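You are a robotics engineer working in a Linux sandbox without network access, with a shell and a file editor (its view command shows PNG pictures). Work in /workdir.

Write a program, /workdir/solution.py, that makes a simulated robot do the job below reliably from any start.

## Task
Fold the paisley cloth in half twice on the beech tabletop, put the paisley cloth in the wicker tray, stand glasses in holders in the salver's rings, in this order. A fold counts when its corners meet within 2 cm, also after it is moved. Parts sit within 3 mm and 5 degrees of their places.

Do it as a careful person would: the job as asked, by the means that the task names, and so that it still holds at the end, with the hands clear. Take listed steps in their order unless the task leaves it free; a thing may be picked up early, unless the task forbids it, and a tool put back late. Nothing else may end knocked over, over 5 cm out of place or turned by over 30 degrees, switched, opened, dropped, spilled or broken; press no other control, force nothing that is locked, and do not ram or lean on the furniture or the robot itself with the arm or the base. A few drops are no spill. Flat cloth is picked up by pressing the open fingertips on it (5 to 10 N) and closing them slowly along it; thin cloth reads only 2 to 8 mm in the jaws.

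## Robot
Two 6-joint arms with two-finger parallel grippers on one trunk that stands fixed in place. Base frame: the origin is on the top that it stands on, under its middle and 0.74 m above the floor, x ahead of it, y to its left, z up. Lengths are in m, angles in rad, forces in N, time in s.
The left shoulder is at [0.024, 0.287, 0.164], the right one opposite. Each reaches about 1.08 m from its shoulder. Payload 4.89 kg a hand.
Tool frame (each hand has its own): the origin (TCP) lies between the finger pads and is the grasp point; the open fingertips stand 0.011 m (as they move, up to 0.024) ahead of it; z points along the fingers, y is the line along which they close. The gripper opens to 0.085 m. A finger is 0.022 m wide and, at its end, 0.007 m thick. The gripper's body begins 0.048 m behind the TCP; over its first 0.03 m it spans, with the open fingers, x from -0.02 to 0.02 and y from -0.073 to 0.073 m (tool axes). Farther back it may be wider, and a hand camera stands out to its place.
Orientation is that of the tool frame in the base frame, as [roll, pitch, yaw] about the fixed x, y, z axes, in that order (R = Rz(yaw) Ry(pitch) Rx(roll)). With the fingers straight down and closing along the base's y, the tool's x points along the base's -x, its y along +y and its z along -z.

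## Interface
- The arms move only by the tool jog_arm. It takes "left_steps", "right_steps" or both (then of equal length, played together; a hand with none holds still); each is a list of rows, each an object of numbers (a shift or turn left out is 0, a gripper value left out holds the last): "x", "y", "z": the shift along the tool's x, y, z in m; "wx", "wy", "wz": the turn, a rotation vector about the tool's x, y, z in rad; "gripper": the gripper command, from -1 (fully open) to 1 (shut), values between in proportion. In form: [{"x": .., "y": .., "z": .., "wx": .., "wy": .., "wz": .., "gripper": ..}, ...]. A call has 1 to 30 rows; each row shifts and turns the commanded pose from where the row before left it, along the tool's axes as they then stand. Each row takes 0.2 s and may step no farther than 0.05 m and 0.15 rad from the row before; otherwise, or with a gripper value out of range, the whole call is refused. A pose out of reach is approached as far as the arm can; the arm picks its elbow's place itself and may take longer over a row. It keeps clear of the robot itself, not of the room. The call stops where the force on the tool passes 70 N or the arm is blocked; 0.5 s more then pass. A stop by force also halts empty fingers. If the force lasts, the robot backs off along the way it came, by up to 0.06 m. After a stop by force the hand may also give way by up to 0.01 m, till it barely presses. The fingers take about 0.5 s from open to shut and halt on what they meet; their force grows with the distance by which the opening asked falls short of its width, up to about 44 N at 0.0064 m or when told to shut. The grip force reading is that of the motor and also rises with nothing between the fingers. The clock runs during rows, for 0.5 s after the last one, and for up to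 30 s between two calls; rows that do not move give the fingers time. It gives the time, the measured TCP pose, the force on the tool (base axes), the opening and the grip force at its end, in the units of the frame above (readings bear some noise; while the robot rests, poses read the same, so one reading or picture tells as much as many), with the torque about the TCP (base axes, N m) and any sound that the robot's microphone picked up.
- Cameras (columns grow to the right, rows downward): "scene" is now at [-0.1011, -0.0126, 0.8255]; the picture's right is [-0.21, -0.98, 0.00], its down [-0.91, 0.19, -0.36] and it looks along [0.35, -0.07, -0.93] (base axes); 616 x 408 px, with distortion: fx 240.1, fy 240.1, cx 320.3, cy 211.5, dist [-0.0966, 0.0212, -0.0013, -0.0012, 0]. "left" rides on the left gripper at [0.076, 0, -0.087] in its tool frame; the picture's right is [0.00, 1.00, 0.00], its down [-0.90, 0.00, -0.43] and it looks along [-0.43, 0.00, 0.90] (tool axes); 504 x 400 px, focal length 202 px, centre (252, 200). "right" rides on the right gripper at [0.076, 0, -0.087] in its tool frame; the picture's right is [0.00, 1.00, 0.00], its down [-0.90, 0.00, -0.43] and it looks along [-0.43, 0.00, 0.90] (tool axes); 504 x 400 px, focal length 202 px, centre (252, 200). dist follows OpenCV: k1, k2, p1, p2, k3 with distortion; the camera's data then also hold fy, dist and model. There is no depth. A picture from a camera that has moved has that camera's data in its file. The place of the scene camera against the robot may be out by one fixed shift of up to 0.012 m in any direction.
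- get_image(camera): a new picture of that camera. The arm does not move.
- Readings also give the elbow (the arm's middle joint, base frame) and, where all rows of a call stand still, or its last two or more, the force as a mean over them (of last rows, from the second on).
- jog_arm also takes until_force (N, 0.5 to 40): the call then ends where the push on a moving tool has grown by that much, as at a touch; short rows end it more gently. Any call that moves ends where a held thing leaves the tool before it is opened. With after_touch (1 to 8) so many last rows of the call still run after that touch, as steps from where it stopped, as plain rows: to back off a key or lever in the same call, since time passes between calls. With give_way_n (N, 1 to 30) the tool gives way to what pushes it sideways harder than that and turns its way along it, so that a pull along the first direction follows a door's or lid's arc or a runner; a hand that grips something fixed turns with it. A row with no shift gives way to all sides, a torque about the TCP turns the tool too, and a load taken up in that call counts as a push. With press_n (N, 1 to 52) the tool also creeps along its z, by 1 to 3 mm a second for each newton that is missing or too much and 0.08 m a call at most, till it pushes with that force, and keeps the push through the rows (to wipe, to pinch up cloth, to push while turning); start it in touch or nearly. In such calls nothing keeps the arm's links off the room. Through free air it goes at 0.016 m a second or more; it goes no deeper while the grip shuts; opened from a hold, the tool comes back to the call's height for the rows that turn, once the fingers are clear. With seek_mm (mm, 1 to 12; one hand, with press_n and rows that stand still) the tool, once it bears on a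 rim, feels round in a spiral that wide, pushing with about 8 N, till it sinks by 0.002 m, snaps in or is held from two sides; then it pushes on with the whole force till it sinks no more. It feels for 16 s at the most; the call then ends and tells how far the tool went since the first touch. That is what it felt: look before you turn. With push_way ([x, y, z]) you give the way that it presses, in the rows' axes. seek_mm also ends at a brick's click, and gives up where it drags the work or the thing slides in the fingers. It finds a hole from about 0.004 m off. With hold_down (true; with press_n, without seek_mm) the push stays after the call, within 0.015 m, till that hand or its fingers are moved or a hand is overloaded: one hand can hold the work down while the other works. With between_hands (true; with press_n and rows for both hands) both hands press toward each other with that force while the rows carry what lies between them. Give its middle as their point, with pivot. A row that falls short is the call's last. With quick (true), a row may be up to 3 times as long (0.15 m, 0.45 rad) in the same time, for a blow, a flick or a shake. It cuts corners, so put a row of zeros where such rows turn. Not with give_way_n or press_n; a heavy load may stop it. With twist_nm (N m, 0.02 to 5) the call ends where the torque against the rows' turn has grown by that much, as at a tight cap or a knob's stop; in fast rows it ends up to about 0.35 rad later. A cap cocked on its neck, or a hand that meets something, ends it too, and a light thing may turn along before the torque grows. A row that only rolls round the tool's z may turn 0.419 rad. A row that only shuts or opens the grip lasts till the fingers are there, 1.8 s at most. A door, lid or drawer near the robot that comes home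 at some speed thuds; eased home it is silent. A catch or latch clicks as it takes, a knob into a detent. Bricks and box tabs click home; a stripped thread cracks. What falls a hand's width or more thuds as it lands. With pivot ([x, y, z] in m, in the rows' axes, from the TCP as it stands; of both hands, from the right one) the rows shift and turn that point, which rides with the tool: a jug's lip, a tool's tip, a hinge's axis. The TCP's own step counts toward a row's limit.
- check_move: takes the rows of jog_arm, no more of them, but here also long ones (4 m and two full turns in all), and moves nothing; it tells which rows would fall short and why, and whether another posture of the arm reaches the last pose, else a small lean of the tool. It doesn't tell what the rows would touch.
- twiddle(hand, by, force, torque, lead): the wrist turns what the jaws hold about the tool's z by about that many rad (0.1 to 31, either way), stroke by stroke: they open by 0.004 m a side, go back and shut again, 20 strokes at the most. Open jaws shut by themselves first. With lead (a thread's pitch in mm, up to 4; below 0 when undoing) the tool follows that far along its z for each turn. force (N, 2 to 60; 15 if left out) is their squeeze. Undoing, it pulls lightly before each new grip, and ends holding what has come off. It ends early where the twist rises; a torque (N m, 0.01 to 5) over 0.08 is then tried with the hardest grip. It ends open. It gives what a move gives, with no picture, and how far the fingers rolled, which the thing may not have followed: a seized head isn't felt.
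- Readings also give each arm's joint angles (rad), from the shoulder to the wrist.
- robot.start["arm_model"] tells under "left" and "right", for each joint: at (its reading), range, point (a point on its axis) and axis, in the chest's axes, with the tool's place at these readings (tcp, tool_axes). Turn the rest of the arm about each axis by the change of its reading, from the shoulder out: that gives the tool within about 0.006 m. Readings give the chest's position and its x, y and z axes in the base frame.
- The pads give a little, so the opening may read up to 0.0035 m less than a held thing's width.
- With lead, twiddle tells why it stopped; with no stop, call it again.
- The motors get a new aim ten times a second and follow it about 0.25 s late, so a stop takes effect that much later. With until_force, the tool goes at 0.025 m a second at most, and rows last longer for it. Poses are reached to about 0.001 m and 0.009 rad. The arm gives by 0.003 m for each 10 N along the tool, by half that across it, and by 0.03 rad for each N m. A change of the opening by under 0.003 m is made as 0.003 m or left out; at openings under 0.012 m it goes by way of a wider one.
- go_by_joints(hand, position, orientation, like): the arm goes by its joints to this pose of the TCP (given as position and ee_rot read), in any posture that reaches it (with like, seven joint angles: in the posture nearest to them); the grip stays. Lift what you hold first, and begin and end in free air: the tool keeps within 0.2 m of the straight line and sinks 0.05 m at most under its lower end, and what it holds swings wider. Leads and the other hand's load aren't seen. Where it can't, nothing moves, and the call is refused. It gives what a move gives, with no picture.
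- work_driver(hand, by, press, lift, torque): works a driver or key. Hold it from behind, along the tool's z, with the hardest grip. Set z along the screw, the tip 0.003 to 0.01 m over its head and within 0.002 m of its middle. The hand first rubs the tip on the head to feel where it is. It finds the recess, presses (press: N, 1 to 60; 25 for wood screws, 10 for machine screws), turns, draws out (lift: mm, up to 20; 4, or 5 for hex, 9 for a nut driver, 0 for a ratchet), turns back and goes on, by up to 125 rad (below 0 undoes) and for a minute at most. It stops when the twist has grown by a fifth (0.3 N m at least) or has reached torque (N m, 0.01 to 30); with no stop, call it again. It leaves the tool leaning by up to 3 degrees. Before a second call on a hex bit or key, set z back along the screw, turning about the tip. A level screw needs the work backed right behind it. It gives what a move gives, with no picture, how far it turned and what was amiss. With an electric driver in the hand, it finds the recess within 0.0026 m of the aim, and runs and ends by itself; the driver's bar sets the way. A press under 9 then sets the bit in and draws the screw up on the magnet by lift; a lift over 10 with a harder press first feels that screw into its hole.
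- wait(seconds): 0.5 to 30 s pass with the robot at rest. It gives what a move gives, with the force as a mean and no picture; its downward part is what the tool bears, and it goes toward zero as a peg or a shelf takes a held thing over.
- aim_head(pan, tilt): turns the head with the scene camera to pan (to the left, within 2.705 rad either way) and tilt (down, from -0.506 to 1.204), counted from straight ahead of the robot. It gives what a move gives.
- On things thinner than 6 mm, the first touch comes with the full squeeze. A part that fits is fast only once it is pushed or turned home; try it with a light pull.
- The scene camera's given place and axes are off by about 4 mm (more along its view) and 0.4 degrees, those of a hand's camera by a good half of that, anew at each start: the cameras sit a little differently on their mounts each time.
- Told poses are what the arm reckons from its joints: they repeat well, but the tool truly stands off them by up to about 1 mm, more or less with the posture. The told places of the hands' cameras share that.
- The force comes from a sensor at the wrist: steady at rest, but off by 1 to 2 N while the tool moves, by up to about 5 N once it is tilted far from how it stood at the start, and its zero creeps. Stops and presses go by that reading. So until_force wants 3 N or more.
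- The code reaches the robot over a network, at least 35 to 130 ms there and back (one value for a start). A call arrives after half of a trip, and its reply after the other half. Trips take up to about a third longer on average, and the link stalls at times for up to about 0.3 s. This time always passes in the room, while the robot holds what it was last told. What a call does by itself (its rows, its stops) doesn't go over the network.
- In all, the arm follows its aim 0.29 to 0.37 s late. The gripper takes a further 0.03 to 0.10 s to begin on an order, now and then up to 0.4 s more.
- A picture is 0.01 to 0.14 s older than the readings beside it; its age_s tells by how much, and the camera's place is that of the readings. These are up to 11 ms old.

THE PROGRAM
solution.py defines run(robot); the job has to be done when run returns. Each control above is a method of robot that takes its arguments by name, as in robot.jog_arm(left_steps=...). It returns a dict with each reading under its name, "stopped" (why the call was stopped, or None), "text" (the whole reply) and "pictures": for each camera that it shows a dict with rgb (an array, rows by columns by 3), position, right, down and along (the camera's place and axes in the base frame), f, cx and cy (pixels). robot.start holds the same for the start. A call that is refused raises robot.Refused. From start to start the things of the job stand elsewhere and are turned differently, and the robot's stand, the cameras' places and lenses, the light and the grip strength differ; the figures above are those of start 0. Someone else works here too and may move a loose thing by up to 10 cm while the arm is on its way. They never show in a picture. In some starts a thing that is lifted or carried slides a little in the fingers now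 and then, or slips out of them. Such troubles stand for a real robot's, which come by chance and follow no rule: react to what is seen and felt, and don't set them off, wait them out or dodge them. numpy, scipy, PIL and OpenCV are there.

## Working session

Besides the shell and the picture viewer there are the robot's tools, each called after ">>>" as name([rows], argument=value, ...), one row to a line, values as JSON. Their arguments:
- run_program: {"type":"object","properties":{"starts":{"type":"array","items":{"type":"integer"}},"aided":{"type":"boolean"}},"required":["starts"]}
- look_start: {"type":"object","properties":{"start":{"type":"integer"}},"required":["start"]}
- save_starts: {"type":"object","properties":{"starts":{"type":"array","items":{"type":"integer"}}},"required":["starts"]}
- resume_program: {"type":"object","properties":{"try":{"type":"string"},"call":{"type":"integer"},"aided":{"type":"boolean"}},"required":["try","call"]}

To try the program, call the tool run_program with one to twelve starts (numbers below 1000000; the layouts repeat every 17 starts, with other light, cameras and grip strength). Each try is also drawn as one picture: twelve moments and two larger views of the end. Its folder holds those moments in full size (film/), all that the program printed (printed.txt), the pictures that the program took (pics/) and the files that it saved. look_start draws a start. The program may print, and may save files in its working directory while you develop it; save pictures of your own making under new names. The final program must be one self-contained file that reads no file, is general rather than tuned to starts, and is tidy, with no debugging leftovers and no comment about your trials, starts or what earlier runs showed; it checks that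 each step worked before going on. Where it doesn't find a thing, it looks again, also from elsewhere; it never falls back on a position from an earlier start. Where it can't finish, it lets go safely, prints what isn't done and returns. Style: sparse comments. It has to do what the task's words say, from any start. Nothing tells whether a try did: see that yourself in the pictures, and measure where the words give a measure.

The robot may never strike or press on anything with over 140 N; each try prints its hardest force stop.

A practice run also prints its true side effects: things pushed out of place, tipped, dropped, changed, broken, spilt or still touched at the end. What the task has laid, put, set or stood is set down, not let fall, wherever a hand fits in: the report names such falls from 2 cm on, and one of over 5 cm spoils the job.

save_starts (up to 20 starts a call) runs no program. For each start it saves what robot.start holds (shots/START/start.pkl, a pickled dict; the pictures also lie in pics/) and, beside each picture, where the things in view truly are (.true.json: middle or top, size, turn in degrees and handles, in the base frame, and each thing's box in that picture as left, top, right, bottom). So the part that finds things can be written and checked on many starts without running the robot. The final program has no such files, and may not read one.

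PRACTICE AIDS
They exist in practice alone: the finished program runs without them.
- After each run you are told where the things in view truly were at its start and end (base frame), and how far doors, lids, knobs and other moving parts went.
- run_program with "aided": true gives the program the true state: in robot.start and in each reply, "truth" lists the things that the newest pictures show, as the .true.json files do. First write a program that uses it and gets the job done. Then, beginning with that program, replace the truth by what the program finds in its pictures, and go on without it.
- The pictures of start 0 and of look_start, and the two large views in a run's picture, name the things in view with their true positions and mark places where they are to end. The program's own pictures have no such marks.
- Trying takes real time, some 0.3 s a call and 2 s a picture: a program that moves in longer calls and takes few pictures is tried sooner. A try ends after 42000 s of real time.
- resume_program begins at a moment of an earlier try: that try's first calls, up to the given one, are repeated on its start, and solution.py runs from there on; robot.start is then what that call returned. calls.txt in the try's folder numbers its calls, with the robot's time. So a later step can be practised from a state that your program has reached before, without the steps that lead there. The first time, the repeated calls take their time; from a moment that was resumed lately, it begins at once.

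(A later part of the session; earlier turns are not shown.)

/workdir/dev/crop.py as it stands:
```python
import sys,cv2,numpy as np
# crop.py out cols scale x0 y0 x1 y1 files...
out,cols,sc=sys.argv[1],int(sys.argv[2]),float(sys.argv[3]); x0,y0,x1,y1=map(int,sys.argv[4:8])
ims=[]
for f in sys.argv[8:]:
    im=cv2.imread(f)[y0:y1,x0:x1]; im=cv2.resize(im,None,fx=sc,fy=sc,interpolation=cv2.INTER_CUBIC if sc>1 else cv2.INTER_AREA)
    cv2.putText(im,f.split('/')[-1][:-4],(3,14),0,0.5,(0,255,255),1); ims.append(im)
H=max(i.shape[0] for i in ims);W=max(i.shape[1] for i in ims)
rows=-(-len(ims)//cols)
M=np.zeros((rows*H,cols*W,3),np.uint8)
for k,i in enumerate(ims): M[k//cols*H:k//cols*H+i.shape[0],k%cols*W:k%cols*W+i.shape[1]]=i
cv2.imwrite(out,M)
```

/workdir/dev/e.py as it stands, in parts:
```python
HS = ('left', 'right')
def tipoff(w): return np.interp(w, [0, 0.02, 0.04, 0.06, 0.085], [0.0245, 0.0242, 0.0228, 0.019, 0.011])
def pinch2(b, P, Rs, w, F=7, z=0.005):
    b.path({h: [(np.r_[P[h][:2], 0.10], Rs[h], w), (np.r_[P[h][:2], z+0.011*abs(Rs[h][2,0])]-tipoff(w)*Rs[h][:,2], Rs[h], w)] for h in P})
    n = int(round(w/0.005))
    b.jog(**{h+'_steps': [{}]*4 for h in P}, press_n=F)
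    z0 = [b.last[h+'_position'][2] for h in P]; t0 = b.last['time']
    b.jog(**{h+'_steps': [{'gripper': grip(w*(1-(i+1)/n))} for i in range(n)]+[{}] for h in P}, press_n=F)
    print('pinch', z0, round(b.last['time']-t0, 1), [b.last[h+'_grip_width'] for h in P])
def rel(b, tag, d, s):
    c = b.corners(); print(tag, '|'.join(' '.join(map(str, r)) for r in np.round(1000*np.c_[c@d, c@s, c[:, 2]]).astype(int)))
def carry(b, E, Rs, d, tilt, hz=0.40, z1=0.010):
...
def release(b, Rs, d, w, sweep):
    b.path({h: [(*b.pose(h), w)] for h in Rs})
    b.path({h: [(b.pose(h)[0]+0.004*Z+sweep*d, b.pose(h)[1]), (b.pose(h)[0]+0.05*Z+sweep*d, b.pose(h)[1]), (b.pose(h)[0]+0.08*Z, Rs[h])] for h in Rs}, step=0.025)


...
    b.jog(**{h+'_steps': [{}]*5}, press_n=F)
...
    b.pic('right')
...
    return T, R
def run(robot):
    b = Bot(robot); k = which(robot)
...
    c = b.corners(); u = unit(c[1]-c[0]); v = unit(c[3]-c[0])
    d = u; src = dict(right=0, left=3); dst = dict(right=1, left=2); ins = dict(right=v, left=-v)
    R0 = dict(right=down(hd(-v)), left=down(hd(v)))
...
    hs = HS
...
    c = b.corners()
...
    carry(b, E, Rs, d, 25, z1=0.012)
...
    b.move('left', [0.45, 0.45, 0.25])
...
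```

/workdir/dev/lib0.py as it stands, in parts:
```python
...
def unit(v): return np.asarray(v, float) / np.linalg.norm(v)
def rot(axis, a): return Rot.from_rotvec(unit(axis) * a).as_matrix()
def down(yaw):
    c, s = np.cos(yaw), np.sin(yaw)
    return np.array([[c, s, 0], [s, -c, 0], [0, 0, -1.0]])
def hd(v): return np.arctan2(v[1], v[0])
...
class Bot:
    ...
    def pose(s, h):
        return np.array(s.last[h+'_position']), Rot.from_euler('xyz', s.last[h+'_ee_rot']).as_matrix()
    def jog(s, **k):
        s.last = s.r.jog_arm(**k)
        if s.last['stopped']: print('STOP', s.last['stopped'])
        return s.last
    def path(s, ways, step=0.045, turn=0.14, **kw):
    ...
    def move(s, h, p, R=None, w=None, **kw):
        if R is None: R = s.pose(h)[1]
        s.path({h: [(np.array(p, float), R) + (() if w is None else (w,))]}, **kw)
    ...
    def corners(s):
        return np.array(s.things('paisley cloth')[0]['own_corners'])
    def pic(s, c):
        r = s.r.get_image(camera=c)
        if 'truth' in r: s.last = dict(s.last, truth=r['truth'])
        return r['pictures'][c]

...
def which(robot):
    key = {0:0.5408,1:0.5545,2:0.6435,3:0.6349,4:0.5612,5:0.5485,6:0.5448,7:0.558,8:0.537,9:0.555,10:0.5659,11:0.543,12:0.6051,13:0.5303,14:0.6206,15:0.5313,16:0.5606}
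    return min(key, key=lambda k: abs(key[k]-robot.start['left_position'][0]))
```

>>> run_program(starts=[1,2,3,4,5,6,7,13], aided=true)

```text
start 1: the program ran to its end; ended at 70 s after 31 calls; force stops 0; side effects: none; picture: runs/009_start1/film.png
truly, at the start (base frame, m): paisley cloth middle [0.345, 0.059, 0.001], its own corners [[0.366, -0.199, 0.001], [0.59, 0.003, 0.001], [0.324, 0.305, 0.001], [0.1, 0.103, 0.001]], 100% lying open; beech tabletop top [0.141, 0.071, 0.0], turned -45.0 degrees; bread tray top [0.581, 0.25, 0.005], turned 45.0 degrees; tea salver middle [0.235, -0.285, 0.006], turned 44.0 degrees; silver glass holder middle [0.061, -0.232, 0.029], turned 42.0 degrees; ruby glass middle [-0.001, -0.164, 0.047], turned 42.0 degrees; silver glass holder middle [0.117, -0.181, 0.029], turned 42.0 degrees; ruby glass middle [0.054, -0.113, 0.047], turned 42.0 degrees; silver glass holder middle [0.172, -0.131, 0.029], turned 42.0 degrees; ruby glass middle [0.136, -0.037, 0.047], turned 133.0 degrees; wicker tray middle [0.581, 0.25, 0.018], turned 45.0 degrees
truly, at the end (base frame, m): paisley cloth middle [0.573, 0.303, 0.022], its own corners [[0.457, 0.301, 0.006], [0.448, 0.342, 0.001], [0.547, 0.42, 0.044], [0.55, 0.355, 0.023]], 29% lying open; beech tabletop top [0.141, 0.071, 0.0], turned -45.0 degrees; bread tray top [0.581, 0.25, 0.005], turned 45.0 degrees; tea salver middle [0.235, -0.285, 0.006], turned 44.0 degrees; silver glass holder middle [0.061, -0.232, 0.029], turned 42.0 degrees; ruby glass middle [-0.001, -0.164, 0.047], turned 42.0 degrees; silver glass holder middle [0.117, -0.181, 0.029], turned 42.0 degrees; ruby glass middle [0.054, -0.113, 0.047], turned 42.0 degrees; silver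 glass holder middle [0.172, -0.131, 0.029], turned 42.0 degrees; ruby glass middle [0.136, -0.037, 0.047], turned 133.0 degrees; wicker tray middle [0.581, 0.25, 0.018], turned 45.0 degrees; tea glass board middle [0.088, -0.15, 0.004], turned 42.0 degrees
truly, parts that move: green gift box front wall turns from 90 (shut) to 0 (open) degrees: 0 at the start, 0 to 0 on the way, 0 at the end; green gift box right front ear turns from 90 (shut) to 0 (open) degrees: -0 at the start, -0 to -0 on the way, -0 at the end
pinch [0.0237, 0.0242] 9.9 [0.0023, 0.0]
w [0.0023, 0.0] tips [345, 400]
carried 126 -278 1|413 -345 1|424 57 1|328 35 7
released 126 -278 1|413 -345 1|425 57 1|318 48 4
SHORT right 0.0191  , tilt: [-0.321, 1.204]
SHORT right 0.1108  , tilt: [-0.321, 1.204]
pinch [0.1337] 1.1 [0.04]
pinched 126 -278 1|413 -345 1|425 57 1|318 48 4
w [0.04] tips [268]
carried 126 -278 1|413 -345 1|425 57 1|318 48 4
released 126 -278 1|413 -345 1|425 57 1|318 48 4
pinch [0.0239] 8.3 [0.0037]
pinched 126 -254 1|399 -336 1|417 56 1|306 34 5
hang 538 -79 6|536 -60 1|689 -41 12|639 -31 80
tray 541 -76 6|562 -39 1|687 -46 44|646 -97 23

start 2: the program ran to its end; ended at 67 s after 31 calls; force stops 0; side effects: none; picture: runs/009_start2/film.png
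truly, at the start (base frame, m): paisley cloth middle [0.317, 0.037, 0.001], its own corners [[0.354, -0.219, 0.001], [0.565, -0.005, 0.001], [0.282, 0.282, 0.001], [0.07, 0.067, 0.001]], 100% lying open; beech tabletop top [0.141, 0.071, 0.0], turned -45.0 degrees; bread tray top [0.607, 0.226, 0.005], turned 53.0 degrees; tea salver middle [0.212, -0.3, 0.006], turned 44.0 degrees; silver glass holder middle [0.062, -0.239, 0.029], turned 45.0 degrees; ruby glass middle [-0.003, -0.173, 0.047], turned 45.0 degrees; silver glass holder middle [0.115, -0.186, 0.029], turned 45.0 degrees; ruby glass middle [0.05, -0.12, 0.047], turned 45.0 degrees; silver glass holder middle [0.168, -0.133, 0.029], turned 45.0 degrees; ruby glass middle [0.103, -0.067, 0.047], turned 45.0 degrees; wicker tray middle [0.607, 0.226, 0.018], turned 53.0 degrees
truly, at the end (base frame, m): paisley cloth middle [0.544, 0.219, 0.022], its own corners [[0.423, 0.128, 0.002], [0.451, 0.09, 0.001], [0.622, 0.323, 0.006], [0.605, 0.208, 0.007]], 32% lying open; beech tabletop top [0.141, 0.071, 0.0], turned -45.0 degrees; bread tray top [0.607, 0.226, 0.005], turned 53.0 degrees; tea salver middle [0.212, -0.3, 0.006], turned 44.0 degrees; silver glass holder middle [0.062, -0.239, 0.029], turned 45.0 degrees; ruby glass middle [-0.003, -0.173, 0.047], turned 45.0 degrees; silver glass holder middle [0.115, -0.186, 0.029], turned 45.0 degrees; ruby glass middle [0.05, -0.12, 0.047], turned 45.0 degrees; silver glass holder middle [0.168, -0.133, 0.029], turned 45.0 degrees; ruby glass middle [0.103, -0.067, 0.047], turned 45.0 degrees; wicker tray middle [0.607, 0.226, 0.018], turned 53.0 degrees; tea glass board middle [0.085, -0.156, 0.004], turned 45.0 degrees
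pinch [0.023, 0.0231] 8.2 [0.002, 0.0023]
w [0.002, 0.0023] tips [302, 325]
carried 307 -389 5|367 -385 1|351 17 1|285 -1 16
released 314 -386 3|367 -384 1|352 17 1|355 -7 13
pinch [0.0239] 3.4 [0.0023]
pinched 318 -376 16|368 -376 1|349 11 1|356 -16 17
w [0.0023] tips [333]
carried 318 -376 5|369 -375 1|392 -164 1|341 -332 23
released 317 -375 4|369 -375 1|392 -163 1|321 -355 31
pinch [0.0273] 3.6 [0.0023]
pinched 313 -377 3|365 -379 1|400 -181 1|321 -346 37
hang 381 -211 3|384 -261 1|666 -190 82|568 -216 105
tray 388 -207 2|381 -254 1|667 -209 6|573 -279 7

start 3: the program ran to its end; ended at 78 s after 31 calls; force stops 0; side effects: none; picture: runs/009_start3/film.png
truly, at the start (base frame, m): paisley cloth middle [0.398, 0.133, 0.001], its own corners [[0.413, -0.125, 0.001], [0.642, 0.071, 0.001], [0.383, 0.38, 0.001], [0.154, 0.183, 0.001]], 100% lying open; beech tabletop top [0.212, 0.141, 0.0], turned -45.0 degrees; bread tray top [0.66, 0.312, 0.005], turned 33.0 degrees; tea salver middle [0.282, -0.232, 0.006], turned 46.0 degrees; silver glass holder middle [0.138, -0.156, 0.029], turned 42.0 degrees; ruby glass middle [0.076, -0.087, 0.047], turned 42.0 degrees; silver glass holder middle [0.194, -0.106, 0.029], turned 42.0 degrees; ruby glass middle [0.132, -0.037, 0.047], turned 42.0 degrees; silver glass holder middle [0.25, -0.056, 0.029], turned 42.0 degrees; ruby glass middle [0.188, 0.013, 0.047], turned 42.0 degrees; wicker tray middle [0.66, 0.312, 0.018], turned 33.0 degrees
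truly, at the end (base frame, m): paisley cloth middle [0.661, 0.313, 0.021], its own corners [[0.695, 0.309, 0.006], [0.623, 0.365, 0.006], [0.724, 0.345, 0.038], [0.757, 0.325, 0.006]], 20% lying open; beech tabletop top [0.212, 0.141, 0.0], turned -45.0 degrees; bread tray top [0.66, 0.312, 0.005], turned 33.0 degrees; tea salver middle [0.282, -0.232, 0.006], turned 46.0 degrees; silver glass holder middle [0.138, -0.156, 0.029], turned 42.0 degrees; ruby glass middle [0.076, -0.087, 0.047], turned 42.0 degrees; silver glass holder middle [0.194, -0.106, 0.029], turned 42.0 degrees; ruby glass middle [0.132, -0.037, 0.047], turned 42.0 degrees; silver glass holder middle [0.25, -0.056, 0.029], turned 42.0 degrees; ruby glass middle [0.188, 0.013, 0.047], turned 42.0 degrees; wicker tray middle [0.66, 0.312, 0.018], turned 33.0 degrees; tea glass board middle [0.166, -0.074, 0.004], turned 42.0 degrees
pinch [0.0237, 0.0232] 7.7 [0.004, 0.0032]
w [0.0023, 0.0032] tips [457, 467]
carried 466 -358 11|505 -351 1|514 46 1|438 30 7
released 459 -348 11|505 -349 1|514 49 1|450 36 11
pinch [0.0218] 8.4 [0.0053]
pinched 455 -334 11|499 -335 1|499 59 1|432 20 24
w [0.0027] tips [281]
carried 469 -332 15|512 -325 1|476 -227 5|479 -286 4
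released 470 -332 15|513 -325 1|481 -227 4|475 -289 5
pinch [0.0252] 10.0 [0.0084]
pinched 475 -325 19|514 -321 1|482 -243 21|472 -295 8
hang 745 -131 112|718 -85 27|789 -76 196|767 -121 160
tray 729 -211 6|711 -122 6|774 -202 38|786 -238 6

start 4: the program ran to its end; ended at 68 s after 31 calls; force stops 0; side effects: none; picture: runs/009_start4/film.png
truly, at the start (base frame, m): paisley cloth middle [0.328, 0.078, 0.001], its own corners [[0.35, -0.18, 0.001], [0.574, 0.022, 0.001], [0.308, 0.324, 0.001], [0.084, 0.122, 0.001]], 100% lying open; beech tabletop top [0.141, 0.071, 0.0], turned -45.0 degrees; bread tray top [0.594, 0.212, 0.005], turned 43.0 degrees; tea salver middle [0.217, -0.307, 0.006], turned 43.0 degrees; silver glass holder middle [0.062, -0.239, 0.029], turned 45.0 degrees; ruby glass middle [-0.003, -0.173, 0.047], turned 45.0 degrees; silver glass holder middle [0.115, -0.186, 0.029], turned 45.0 degrees; ruby glass middle [0.05, -0.12, 0.047], turned 45.0 degrees; silver glass holder middle [0.168, -0.133, 0.029], turned 45.0 degrees; ruby glass middle [0.103, -0.067, 0.047], turned 45.0 degrees; wicker tray middle [0.594, 0.212, 0.018], turned 43.0 degrees
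truly, at the end (base frame, m): paisley cloth middle [0.569, 0.23, 0.016], its own corners [[0.568, 0.188, 0.007], [0.565, 0.195, 0.006], [0.66, 0.25, 0.038], [0.674, 0.229, 0.046]], 28% lying open; beech tabletop top [0.141, 0.071, 0.0], turned -45.0 degrees; bread tray top [0.594, 0.212, 0.005], turned 43.0 degrees; tea salver middle [0.217, -0.307, 0.006], turned 43.0 degrees; silver glass holder middle [0.062, -0.239, 0.029], turned 45.0 degrees; ruby glass middle [-0.003, -0.173, 0.047], turned 45.0 degrees; silver glass holder middle [0.115, -0.186, 0.029], turned 45.0 degrees; ruby glass middle [0.05, -0.12, 0.047], turned 45.0 degrees; silver glass holder middle [0.168, -0.133, 0.029], turned 45.0 degrees; ruby glass middle [0.103, -0.067, 0.047], turned 45.0 degrees; wicker tray middle [0.594, 0.212, 0.018], turned 43.0 degrees; tea glass board middle [0.085, -0.156, 0.004], turned 45.0 degrees
truly, parts that move: green gift box front wall turns from 90 (shut) to 0 (open) degrees: 0 at the start, 0 to 0 on the way, 0 at the end; green gift box right front ear turns from 90 (shut) to 0 (open) degrees: -0 at the start, -0 to -0 on the way, -0 at the end
pinch [0.0224, 0.0223] 3.6 [0.0029, 0.0024]
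w [0.0029, 0.0024] tips [393, 385]
carried 385 -368 9|418 -364 1|429 39 1|392 35 10
released 425 -364 17|427 -362 1|430 38 1|419 30 17
pinch [0.0216] 8.3 [0.0064]
pinched 430 -340 16|430 -338 1|425 33 1|410 35 12
w [0.0048] tips [284]
carried 432 -341 11|429 -340 1|436 -249 8|419 -248 27
released 434 -341 5|429 -340 1|436 -245 8|429 -251 15
pinch [0.0239] 6.0 [0.0044]
pinched 428 -328 10|423 -327 1|435 -255 36|428 -256 42
hang 547 -232 10|550 -226 6|658 -127 221|654 -128 225
tray 548 -234 7|550 -227 6|658 -249 38|654 -274 46

start 5: the program ran to its end; ended at 70 s after 31 calls; force stops 0; side effects: none; picture: runs/009_start5/film.png
truly, at the start (base frame, m): paisley cloth middle [0.353, 0.098, 0.001], its own corners [[0.414, -0.153, 0.001], [0.604, 0.081, 0.001], [0.295, 0.339, 0.001], [0.105, 0.105, 0.001]], 100% lying open; beech tabletop top [0.177, 0.106, 0.0], turned -45.0 degrees; bread tray top [0.633, 0.243, 0.005], turned 44.0 degrees; tea salver middle [0.255, -0.26, 0.006], turned 42.0 degrees; silver glass holder middle [0.097, -0.203, 0.029], turned 45.0 degrees; ruby glass middle [0.032, -0.138, 0.047], turned 45.0 degrees; silver glass holder middle [0.15, -0.15, 0.029], turned 45.0 degrees; ruby glass middle [0.085, -0.085, 0.047], turned 45.0 degrees; silver glass holder middle [0.203, -0.097, 0.029], turned 45.0 degrees; ruby glass middle [0.138, -0.032, 0.047], turned 45.0 degrees; wicker tray middle [0.633, 0.243, 0.018], turned 44.0 degrees
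truly, at the end (base frame, m): paisley cloth middle [0.59, 0.251, 0.022], its own corners [[0.526, 0.158, 0.019], [0.522, 0.171, 0.007], [0.631, 0.314, 0.011], [0.668, 0.263, 0.006]], 29% lying open; beech tabletop top [0.177, 0.106, 0.0], turned -45.0 degrees; bread tray top [0.633, 0.243, 0.005], turned 44.0 degrees; tea salver middle [0.255, -0.26, 0.006], turned 42.0 degrees; silver glass holder middle [0.097, -0.203, 0.029], turned 45.0 degrees; ruby glass middle [0.032, -0.138, 0.047], turned 45.0 degrees; silver glass holder middle [0.15, -0.15, 0.029], turned 45.0 degrees; ruby glass middle [0.085, -0.085, 0.047], turned 45.0 degrees; silver glass holder middle [0.203, -0.097, 0.029], turned 45.0 degrees; ruby glass middle [0.138, -0.032, 0.047], turned 45.0 degrees; wicker tray middle [0.633, 0.243, 0.018], turned 44.0 degrees; tea glass board middle [0.12, -0.12, 0.004], turned 45.0 degrees
truly, parts that move: green gift box front wall turns from 90 (shut) to 0 (open) degrees: 0 at the start, 0 to 0 on the way, 0 at the end; green gift box right front ear turns from 90 (shut) to 0 (open) degrees: -0 at the start, -0 to -0 on the way, -0 at the end
pinch [0.0218, 0.0221] 12.5 [0.0027, 0.0032]
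w [0.0027, 0.0027] tips [389, 377]
carried 377 -411 8|413 -416 1|428 -15 1|389 -23 11
released 421 -416 17|423 -416 1|427 -15 1|426 -23 12
pinch [0.0245] 3.0 [0.0024]
pinched 420 -405 17|422 -404 1|423 -13 1|414 -15 10
w [0.0024] tips [361]
carried 424 -404 8|422 -404 1|418 -210 13|418 -341 15
released 426 -403 3|422 -404 1|418 -210 13|417 -347 19
pinch [0.0214] 4.9 [0.0032]
pinched 425 -403 3|420 -403 1|414 -234 15|408 -350 17
hang 459 -306 20|456 -296 12|650 -240 114|635 -289 124
tray 454 -302 19|462 -291 7|642 -283 11|625 -344 6

start 6: the program ran to its end; ended at 77 s after 31 calls; force stops 0; side effects: none; picture: runs/009_start6/film.png
truly, at the start (base frame, m): paisley cloth middle [0.325, 0.076, 0.001], its own corners [[0.377, -0.178, 0.001], [0.575, 0.05, 0.001], [0.274, 0.318, 0.001], [0.077, 0.09, 0.001]], 100% lying open; beech tabletop top [0.141, 0.071, 0.0], turned -45.0 degrees; bread tray top [0.599, 0.249, 0.005], turned 44.0 degrees; tea salver middle [0.243, -0.269, 0.006], turned 49.0 degrees; silver glass holder middle [0.062, -0.239, 0.029], turned 45.0 degrees; ruby glass middle [-0.003, -0.173, 0.047], turned 45.0 degrees; silver glass holder middle [0.115, -0.186, 0.029], turned 45.0 degrees; ruby glass middle [0.05, -0.12, 0.047], turned 45.0 degrees; silver glass holder middle [0.168, -0.133, 0.029], turned 45.0 degrees; ruby glass middle [0.103, -0.067, 0.047], turned 45.0 degrees; wicker tray middle [0.599, 0.249, 0.018], turned 44.0 degrees
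truly, at the end (base frame, m): paisley cloth middle [0.562, 0.252, 0.023], its own corners [[0.64, 0.331, 0.006], [0.452, 0.16, 0.001], [0.615, 0.389, 0.033], [0.621, 0.222, 0.006]], 33% lying open; beech tabletop top [0.141, 0.071, 0.0], turned -45.0 degrees; bread tray top [0.599, 0.249, 0.005], turned 44.0 degrees; tea salver middle [0.243, -0.269, 0.006], turned 49.0 degrees; silver glass holder middle [0.062, -0.239, 0.029], turned 45.0 degrees; ruby glass middle [-0.003, -0.173, 0.047], turned 45.0 degrees; silver glass holder middle [0.115, -0.186, 0.029], turned 45.0 degrees; ruby glass middle [0.05, -0.12, 0.047], turned 45.0 degrees; silver glass holder middle [0.168, -0.133, 0.029], turned 45.0 degrees; ruby glass middle [0.103, -0.067, 0.047], turned 45.0 degrees; wicker tray middle [0.599, 0.249, 0.018], turned 44.0 degrees; tea glass board middle [0.085, -0.156, 0.004], turned 45.0 degrees
truly, parts that move: green gift box front wall turns from 90 (shut) to 0 (open) degrees: 0 at the start, 0 to 0 on the way, 0 at the end; green gift box right front ear turns from 90 (shut) to 0 (open) degrees: -0 at the start, -0 to -0 on the way, -0 at the end
pinch [0.0232, 0.0233] 6.5 [0.0, 0.0016]
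w [0.0, 0.0016] tips [358, 356]
carried 355 -399 10|404 -397 1|378 3 1|163 -72 9
released 388 -376 8|404 -397 1|378 3 1|163 -72 8
pinch [0.0211] 8.3 [0.004]
pinched 370 -362 9|395 -394 1|379 5 1|164 -51 29
SHORT right 0.0058  , tilt: [-0.323, 1.192]
w [0.0024] tips [332]
carried 372 -370 7|396 -395 1|377 -181 20|301 -339 14
released 368 -385 7|397 -395 1|380 -179 18|301 -347 10
pinch [0.0231] 10.3 [0.0032]
pinched 367 -367 14|387 -385 1|382 -183 12|305 -328 5
hang 655 -206 116|410 -237 1|686 -149 61|603 -191 157
tray 670 -257 6|417 -230 1|697 -199 33|575 -315 6

start 7: the program ran to its end; ended at 82 s after 31 calls; force stops 0; side effects: none; picture: runs/009_start7/film.png
truly, at the start (base frame, m): paisley cloth middle [0.331, 0.088, 0.001], its own corners [[0.379, -0.167, 0.001], [0.581, 0.058, 0.001], [0.285, 0.331, 0.001], [0.083, 0.107, 0.001]], 100% lying open; beech tabletop top [0.141, 0.071, 0.0], turned -45.0 degrees; bread tray top [0.584, 0.254, 0.005], turned 35.0 degrees; tea salver middle [0.205, -0.276, 0.006], turned 45.0 degrees; silver glass holder middle [0.062, -0.239, 0.029], turned 45.0 degrees; ruby glass middle [-0.003, -0.173, 0.047], turned 45.0 degrees; silver glass holder middle [0.115, -0.186, 0.029], turned 45.0 degrees; ruby glass middle [0.05, -0.12, 0.047], turned 45.0 degrees; silver glass holder middle [0.168, -0.133, 0.029], turned 45.0 degrees; ruby glass middle [0.103, -0.067, 0.047], turned 45.0 degrees; wicker tray middle [0.584, 0.254, 0.018], turned 35.0 degrees
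truly, at the end (base frame, m): paisley cloth middle [0.594, 0.271, 0.017], its own corners [[0.623, 0.358, 0.006], [0.604, 0.364, 0.011], [0.629, 0.347, 0.022], [0.669, 0.241, 0.01]], 20% lying open; beech tabletop top [0.141, 0.071, 0.0], turned -45.0 degrees; bread tray top [0.584, 0.254, 0.005], turned 35.0 degrees; tea salver middle [0.205, -0.276, 0.006], turned 45.0 degrees; silver glass holder middle [0.062, -0.239, 0.029], turned 45.0 degrees; ruby glass middle [-0.003, -0.173, 0.047], turned 45.0 degrees; silver glass holder middle [0.115, -0.186, 0.029], turned 45.0 degrees; ruby glass middle [0.05, -0.12, 0.047], turned 45.0 degrees; silver glass holder middle [0.168, -0.133, 0.029], turned 45.0 degrees; ruby glass middle [0.103, -0.067, 0.047], turned 45.0 degrees; wicker tray middle [0.584, 0.254, 0.018], turned 35.0 degrees; tea glass board middle [0.085, -0.156, 0.004], turned 45.0 degrees
truly, parts that move: green gift box front wall turns from 90 (shut) to 0 (open) degrees: 0 at the start, 0 to 0 on the way, 0 at the end; green gift box right front ear turns from 90 (shut) to 0 (open) degrees: -0 at the start, -0 to -0 on the way, -0 at the end
pinch [0.0232, 0.0231] 16.7 [0.0022, 0.0022]
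w [0.0022, 0.0022] tips [378, 373]
carried 373 -386 10|412 -390 1|417 13 1|378 5 10
released 408 -396 14|415 -393 1|417 9 1|417 -5 16
pinch [0.0227] 8.4 [0.0022]
pinched 411 -381 14|417 -381 1|413 2 1|417 -17 1
w [0.0022] tips [332]
carried 412 -383 13|417 -381 1|440 -157 1|407 -307 10
released 412 -383 13|417 -381 1|441 -158 1|410 -316 11
pinch [0.0181] 4.6 [0.0085]
pinched 415 -360 14|419 -357 1|429 -202 1|412 -296 7
hang 691 -192 78|687 -182 67|688 -157 106|660 -194 154
tray 683 -214 6|674 -196 11|678 -226 22|626 -327 10

start 13: the program ran to its end; ended at 79 s after 31 calls; force stops 0; side effects: none; picture: runs/009_start13/film.png
truly, at the start (base frame, m): paisley cloth middle [0.398, 0.139, 0.001], its own corners [[0.461, -0.112, 0.001], [0.65, 0.123, 0.001], [0.338, 0.379, 0.001], [0.15, 0.144, 0.001]], 100% lying open; beech tabletop top [0.212, 0.141, 0.0], turned -45.0 degrees; bread tray top [0.668, 0.293, 0.005], turned 46.0 degrees; tea salver middle [0.28, -0.238, 0.006], turned 46.0 degrees; silver glass holder middle [0.144, -0.15, 0.029], turned 44.0 degrees; ruby glass middle [0.08, -0.083, 0.047], turned 44.0 degrees; silver glass holder middle [0.198, -0.097, 0.029], turned 44.0 degrees; ruby glass middle [0.134, -0.031, 0.047], turned 44.0 degrees; silver glass holder middle [0.252, -0.045, 0.029], turned 44.0 degrees; ruby glass middle [0.188, 0.021, 0.047], turned 44.0 degrees; wicker tray middle [0.668, 0.293, 0.018], turned 46.0 degrees
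truly, at the end (base frame, m): paisley cloth middle [0.664, 0.339, 0.021], its own corners [[0.639, 0.224, 0.012], [0.564, 0.343, 0.018], [0.654, 0.422, 0.006], [0.723, 0.26, 0.006]], 20% lying open; beech tabletop top [0.212, 0.141, 0.0], turned -45.0 degrees; bread tray top [0.668, 0.293, 0.005], turned 46.0 degrees; tea salver middle [0.28, -0.238, 0.006], turned 46.0 degrees; silver glass holder middle [0.144, -0.15, 0.029], turned 44.0 degrees; ruby glass middle [0.08, -0.083, 0.047], turned 44.0 degrees; silver glass holder middle [0.198, -0.097, 0.029], turned 44.0 degrees; ruby glass middle [0.134, -0.031, 0.047], turned 44.0 degrees; silver glass holder middle [0.252, -0.045, 0.029], turned 44.0 degrees; ruby glass middle [0.188, 0.021, 0.047], turned 44.0 degrees; wicker tray middle [0.668, 0.293, 0.018], turned 46.0 degrees; tea glass board middle [0.169, -0.067, 0.004], turned 44.0 degrees
pinch [0.0245, 0.0239] 8.8 [0.0, 0.0073]
STOP stopped in row 3 (left hand): the held thing left the tool; the commanded pose is now the measured one
w [0.0, 0.002] tips [262, 258]
carried 258 -426 36|492 -427 1|487 -25 1|188 -51 1
released 215 -438 4|492 -427 1|487 -25 1|188 -51 1
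pinch [0.0238] 7.6 [0.0027]
pinched 201 -422 1|492 -416 1|482 -14 1|198 -35 1
w [0.002] tips [380]
carried 200 -433 1|492 -418 1|323 -213 2|204 -364 8
released 200 -433 1|492 -418 1|323 -211 1|204 -368 17
pinch [0.024] 9.8 [0.0047]
pinched 191 -409 1|485 -418 1|315 -220 1|205 -341 11
hang 604 -232 122|607 -218 9|728 -227 16|619 -242 193
tray 575 -351 12|621 -217 18|739 -237 6|656 -393 6
```

```bash
cd /workdir; python3 dev/crop.py dev/a.png 6 0.7 70 70 440 320 $(for s in 1 2 3 4 5 6 7 13; do ls runs/009_start$s/pics/*t.png | tail -n +3; done)
```

```text
(no output)
```

View /workdir/dev/a.png

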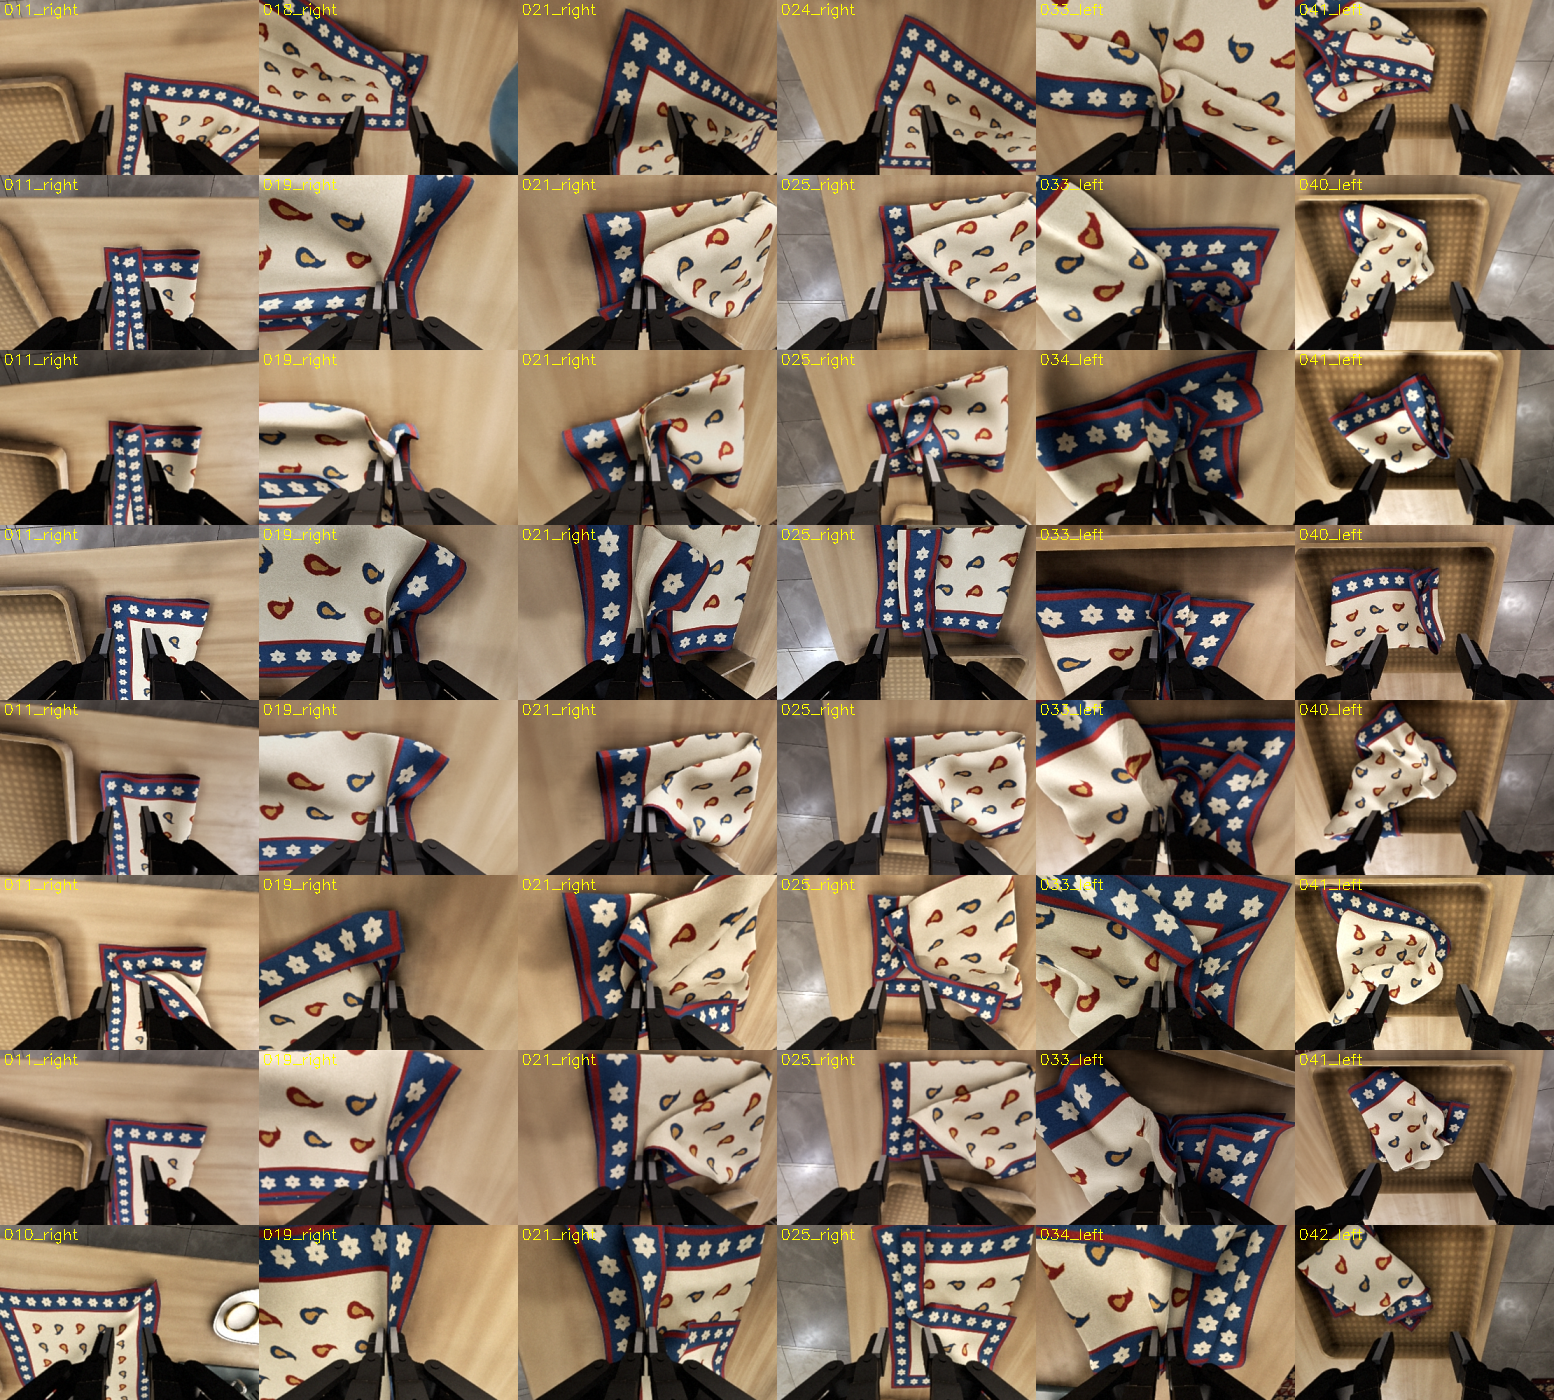

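```bash
cd /workdir
python3 - <<'E'
s=open('/workdir/dev/e.py').read()
s=s[:s.index('def run')]
s+='''
U = unit([1, 1, 0]); V = unit([-1, 1, 0]); EDGE = -0.44
def flat(p): return np.array([p[0], p[1], 0.0])
def tip(p, R): return (p-0.0245*R[:, 2], R)
def slide(b, h, p, yaw, q, yaw2, w, F, z):
    R = down(yaw)
    b.path({h: [(flat(p)+0.09*Z, R, w), (flat(p)+(tipoff(w)+z)*Z, R, w)]})
    b.jog(**{h+'_steps': [{}]*5}, press_n=F)
    z = b.pose(h)[0][2]
    b.path({h: [(flat(p+(q-p)*s)+z*Z, down(yaw+(yaw2-yaw)*s)) for s in (0.5, 1)]}, step=0.015, turn=0.1, press_n=F)
    b.move(h, b.pose(h)[0]+0.07*Z)
def clamp(b, uu, th):
    R = rot(U, np.radians(th))@down(hd(-U)); T = uu*U+(EDGE-0.005)*V
    b.path({'right': [(*tip(T-0.09*V+0.08*Z, R), 0.07), (*tip(T-0.07*V-0.003*Z, R), 0.07), tip(T-0.003*Z, R)]})
    b.pic('right')
    b.path({'right': [(*tip(T+0.002*Z, R), 0.03), (*tip(T+0.003*Z, R), 0.0), tip(T+0.003*Z, R)]})
    print('clamp', b.last['right_grip_width'], b.last['right_force'], b.last['right_joint angles']); b.pic('right')
    return T, R
def run(robot):
    b = Bot(robot); k = which(robot)
    w, ce = 0.046, 0.015
    F, over, th, off2, tl = {3: (4, .035, 70, .04, 35), 4: (7, .035, 70, .055, 35), 5: (4, .03, 75, .04, 25), 6: (3, .04, 65, .04, 35), 7: (5, .03, 70, .07, 35), 13: (5, .035, 75, .03, 35)}[k]
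    c = b.corners(); u = unit(c[1]-c[0]); v = unit(c[3]-c[0])
    d = u; src = dict(right=0, left=3); dst = dict(right=1, left=2); ins = dict(right=v, left=-v)
    R0 = dict(right=down(hd(-v)), left=down(hd(v)))
    Rs = {h: rot(v, -0.04)@R0[h] for h in HS}
    P = lambda h: b.corners()[src[h]] + 0.02*ins[h] + ce*d
    b.path({h: [(np.r_[P(h)[:2], 0.2], Rs[h])] for h in HS})
    hs = HS
    for _ in range(3):
        pinch2(b, {h: P(h) for h in hs}, Rs, w)
        hs = [h for h in HS if b.last[h+'_grip_width'] < 0.0012]
        if not hs: break
        b.path({h: [(b.pose(h)[0]+0.04*Z, Rs[h])] for h in hs})
    c = b.corners()
    E = {h: c[dst[h]] + 0.014*ins[h] - (ce+w/2-0.008)*d for h in HS}
    carry(b, E, Rs, d, 25, z1=0.012)
    release(b, R0, d, 0.025, 0.015); rel(b, 'fold1', U, V)
    b.move('left', [0.45, 0.45, 0.25])
    c = b.corners(); e = flat(c[0]+c[1])/2; v = unit(flat(c[2]+c[3])/2-e); u = np.cross(v, Z)
    p = e-0.07*u+0.085*v; ue = min(e@U, robot.start['truth'][-1]['centre']@U-0.16)
    slide(b, 'right', p, hd(-v), (ue-0.07)*U+(EDGE-over+0.085)*V, hd(-v)+np.arctan2(v@U, v@V), 0.07, F, 0.008); rel(b, 'slid', U, V)
    T, R = clamp(b, ue-off2, th); rel(b, 'clamped', U, V)
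    c = b.corners(); e = flat(c[2]+c[3])/2-off2*U-(over-0.008)*V; L = np.linalg.norm(e-T)
    b.path({'right': [tip(T+(e-T)*s+(0.003+0.014*s+0.42*L*np.sin(np.pi*s))*Z, rot(U, -np.radians(th+tl)*s)@R) for s in np.linspace(0, 1, 19)[1:]]})
    rel(b, 'carried', U, V); b.pic('right')
    p, R = b.pose('right')
    b.path({'right': [(p, R, 0.014), (p+0.035*V+0.005*Z, R), (p+0.05*V+0.06*Z, R)]}, step=0.02)
    b.move('right', p+0.10*Z-0.05*V, down(hd(-U)))
    rel(b, 'fold2', U, V); b.pic('right')
    c = b.corners(); m = flat(c.mean(0))-0.075*U-0.095*V
    q = (ue-0.12)*U+(EDGE-over+0.075)*V
    slide(b, 'right', m+0.01*U, hd(-V), q-0.01*V, hd(-V)-np.pi/2, 0.04, F, 0.014) if k in (3, 4, 5) else slide(b, 'right', m+0.01*U, hd(-U), q-0.01*V, hd(-U)-np.pi/2, 0.08, F, 0.014)
    rel(b, 'slid', U, V); b.pic('right')
    c = b.corners(); oc = 0.065
    T, R = clamp(b, c.mean(0)@U-oc, th); rel(b, 'clamped', U, V)
    t = [x for x in robot.start['truth'] if x['name'] == 'wicker tray'][0]
    C = flat(t['centre']); a = np.radians(t['yaw']); tu = np.array([np.cos(a), np.sin(a), 0]); tv = np.cross(Z, tu)
    lean = lambda x: rot(tv, -np.radians(x))@down(hd(tv))
    l = 0.125; e = C-(0.1-oc)*tv-0.04*tu
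    b.path({'right': [tip(T+0.06*Z, rot(U, -0.3)@R), tip(T+0.19*Z+0.08*V, rot(U, -0.5)@R), tip(e+0.20*Z-0.05*tu, lean(45)), tip(e+0.19*Z+l*tu, lean(50))]}, step=0.03)
    rel(b, 'hang', U, V); b.pic('scene')
    b.path({'right': [tip(e+(l+0.01)*Z+l*tu, lean(50)), tip(e+(0.55*l+0.02)*Z+0.45*l*tu, lean(35)), tip(e+0.018*Z, lean(25))]}, step=0.02)
    rel(b, 'laid', U, V); p, R = b.pose('right')
    b.path({'right': [(p, R, 0.014), (p-0.015*tu+0.015*Z, R), (p-0.04*tu+0.10*Z, R)]}, step=0.02); rel(b, 'tray', U, V); b.pic('right')
'''
open('/workdir/dev/e.py','w').write(s)
E
cat dev/lib0.py dev/e.py > solution.py; python3 -m py_compile solution.py
```

```text
(no output)
```

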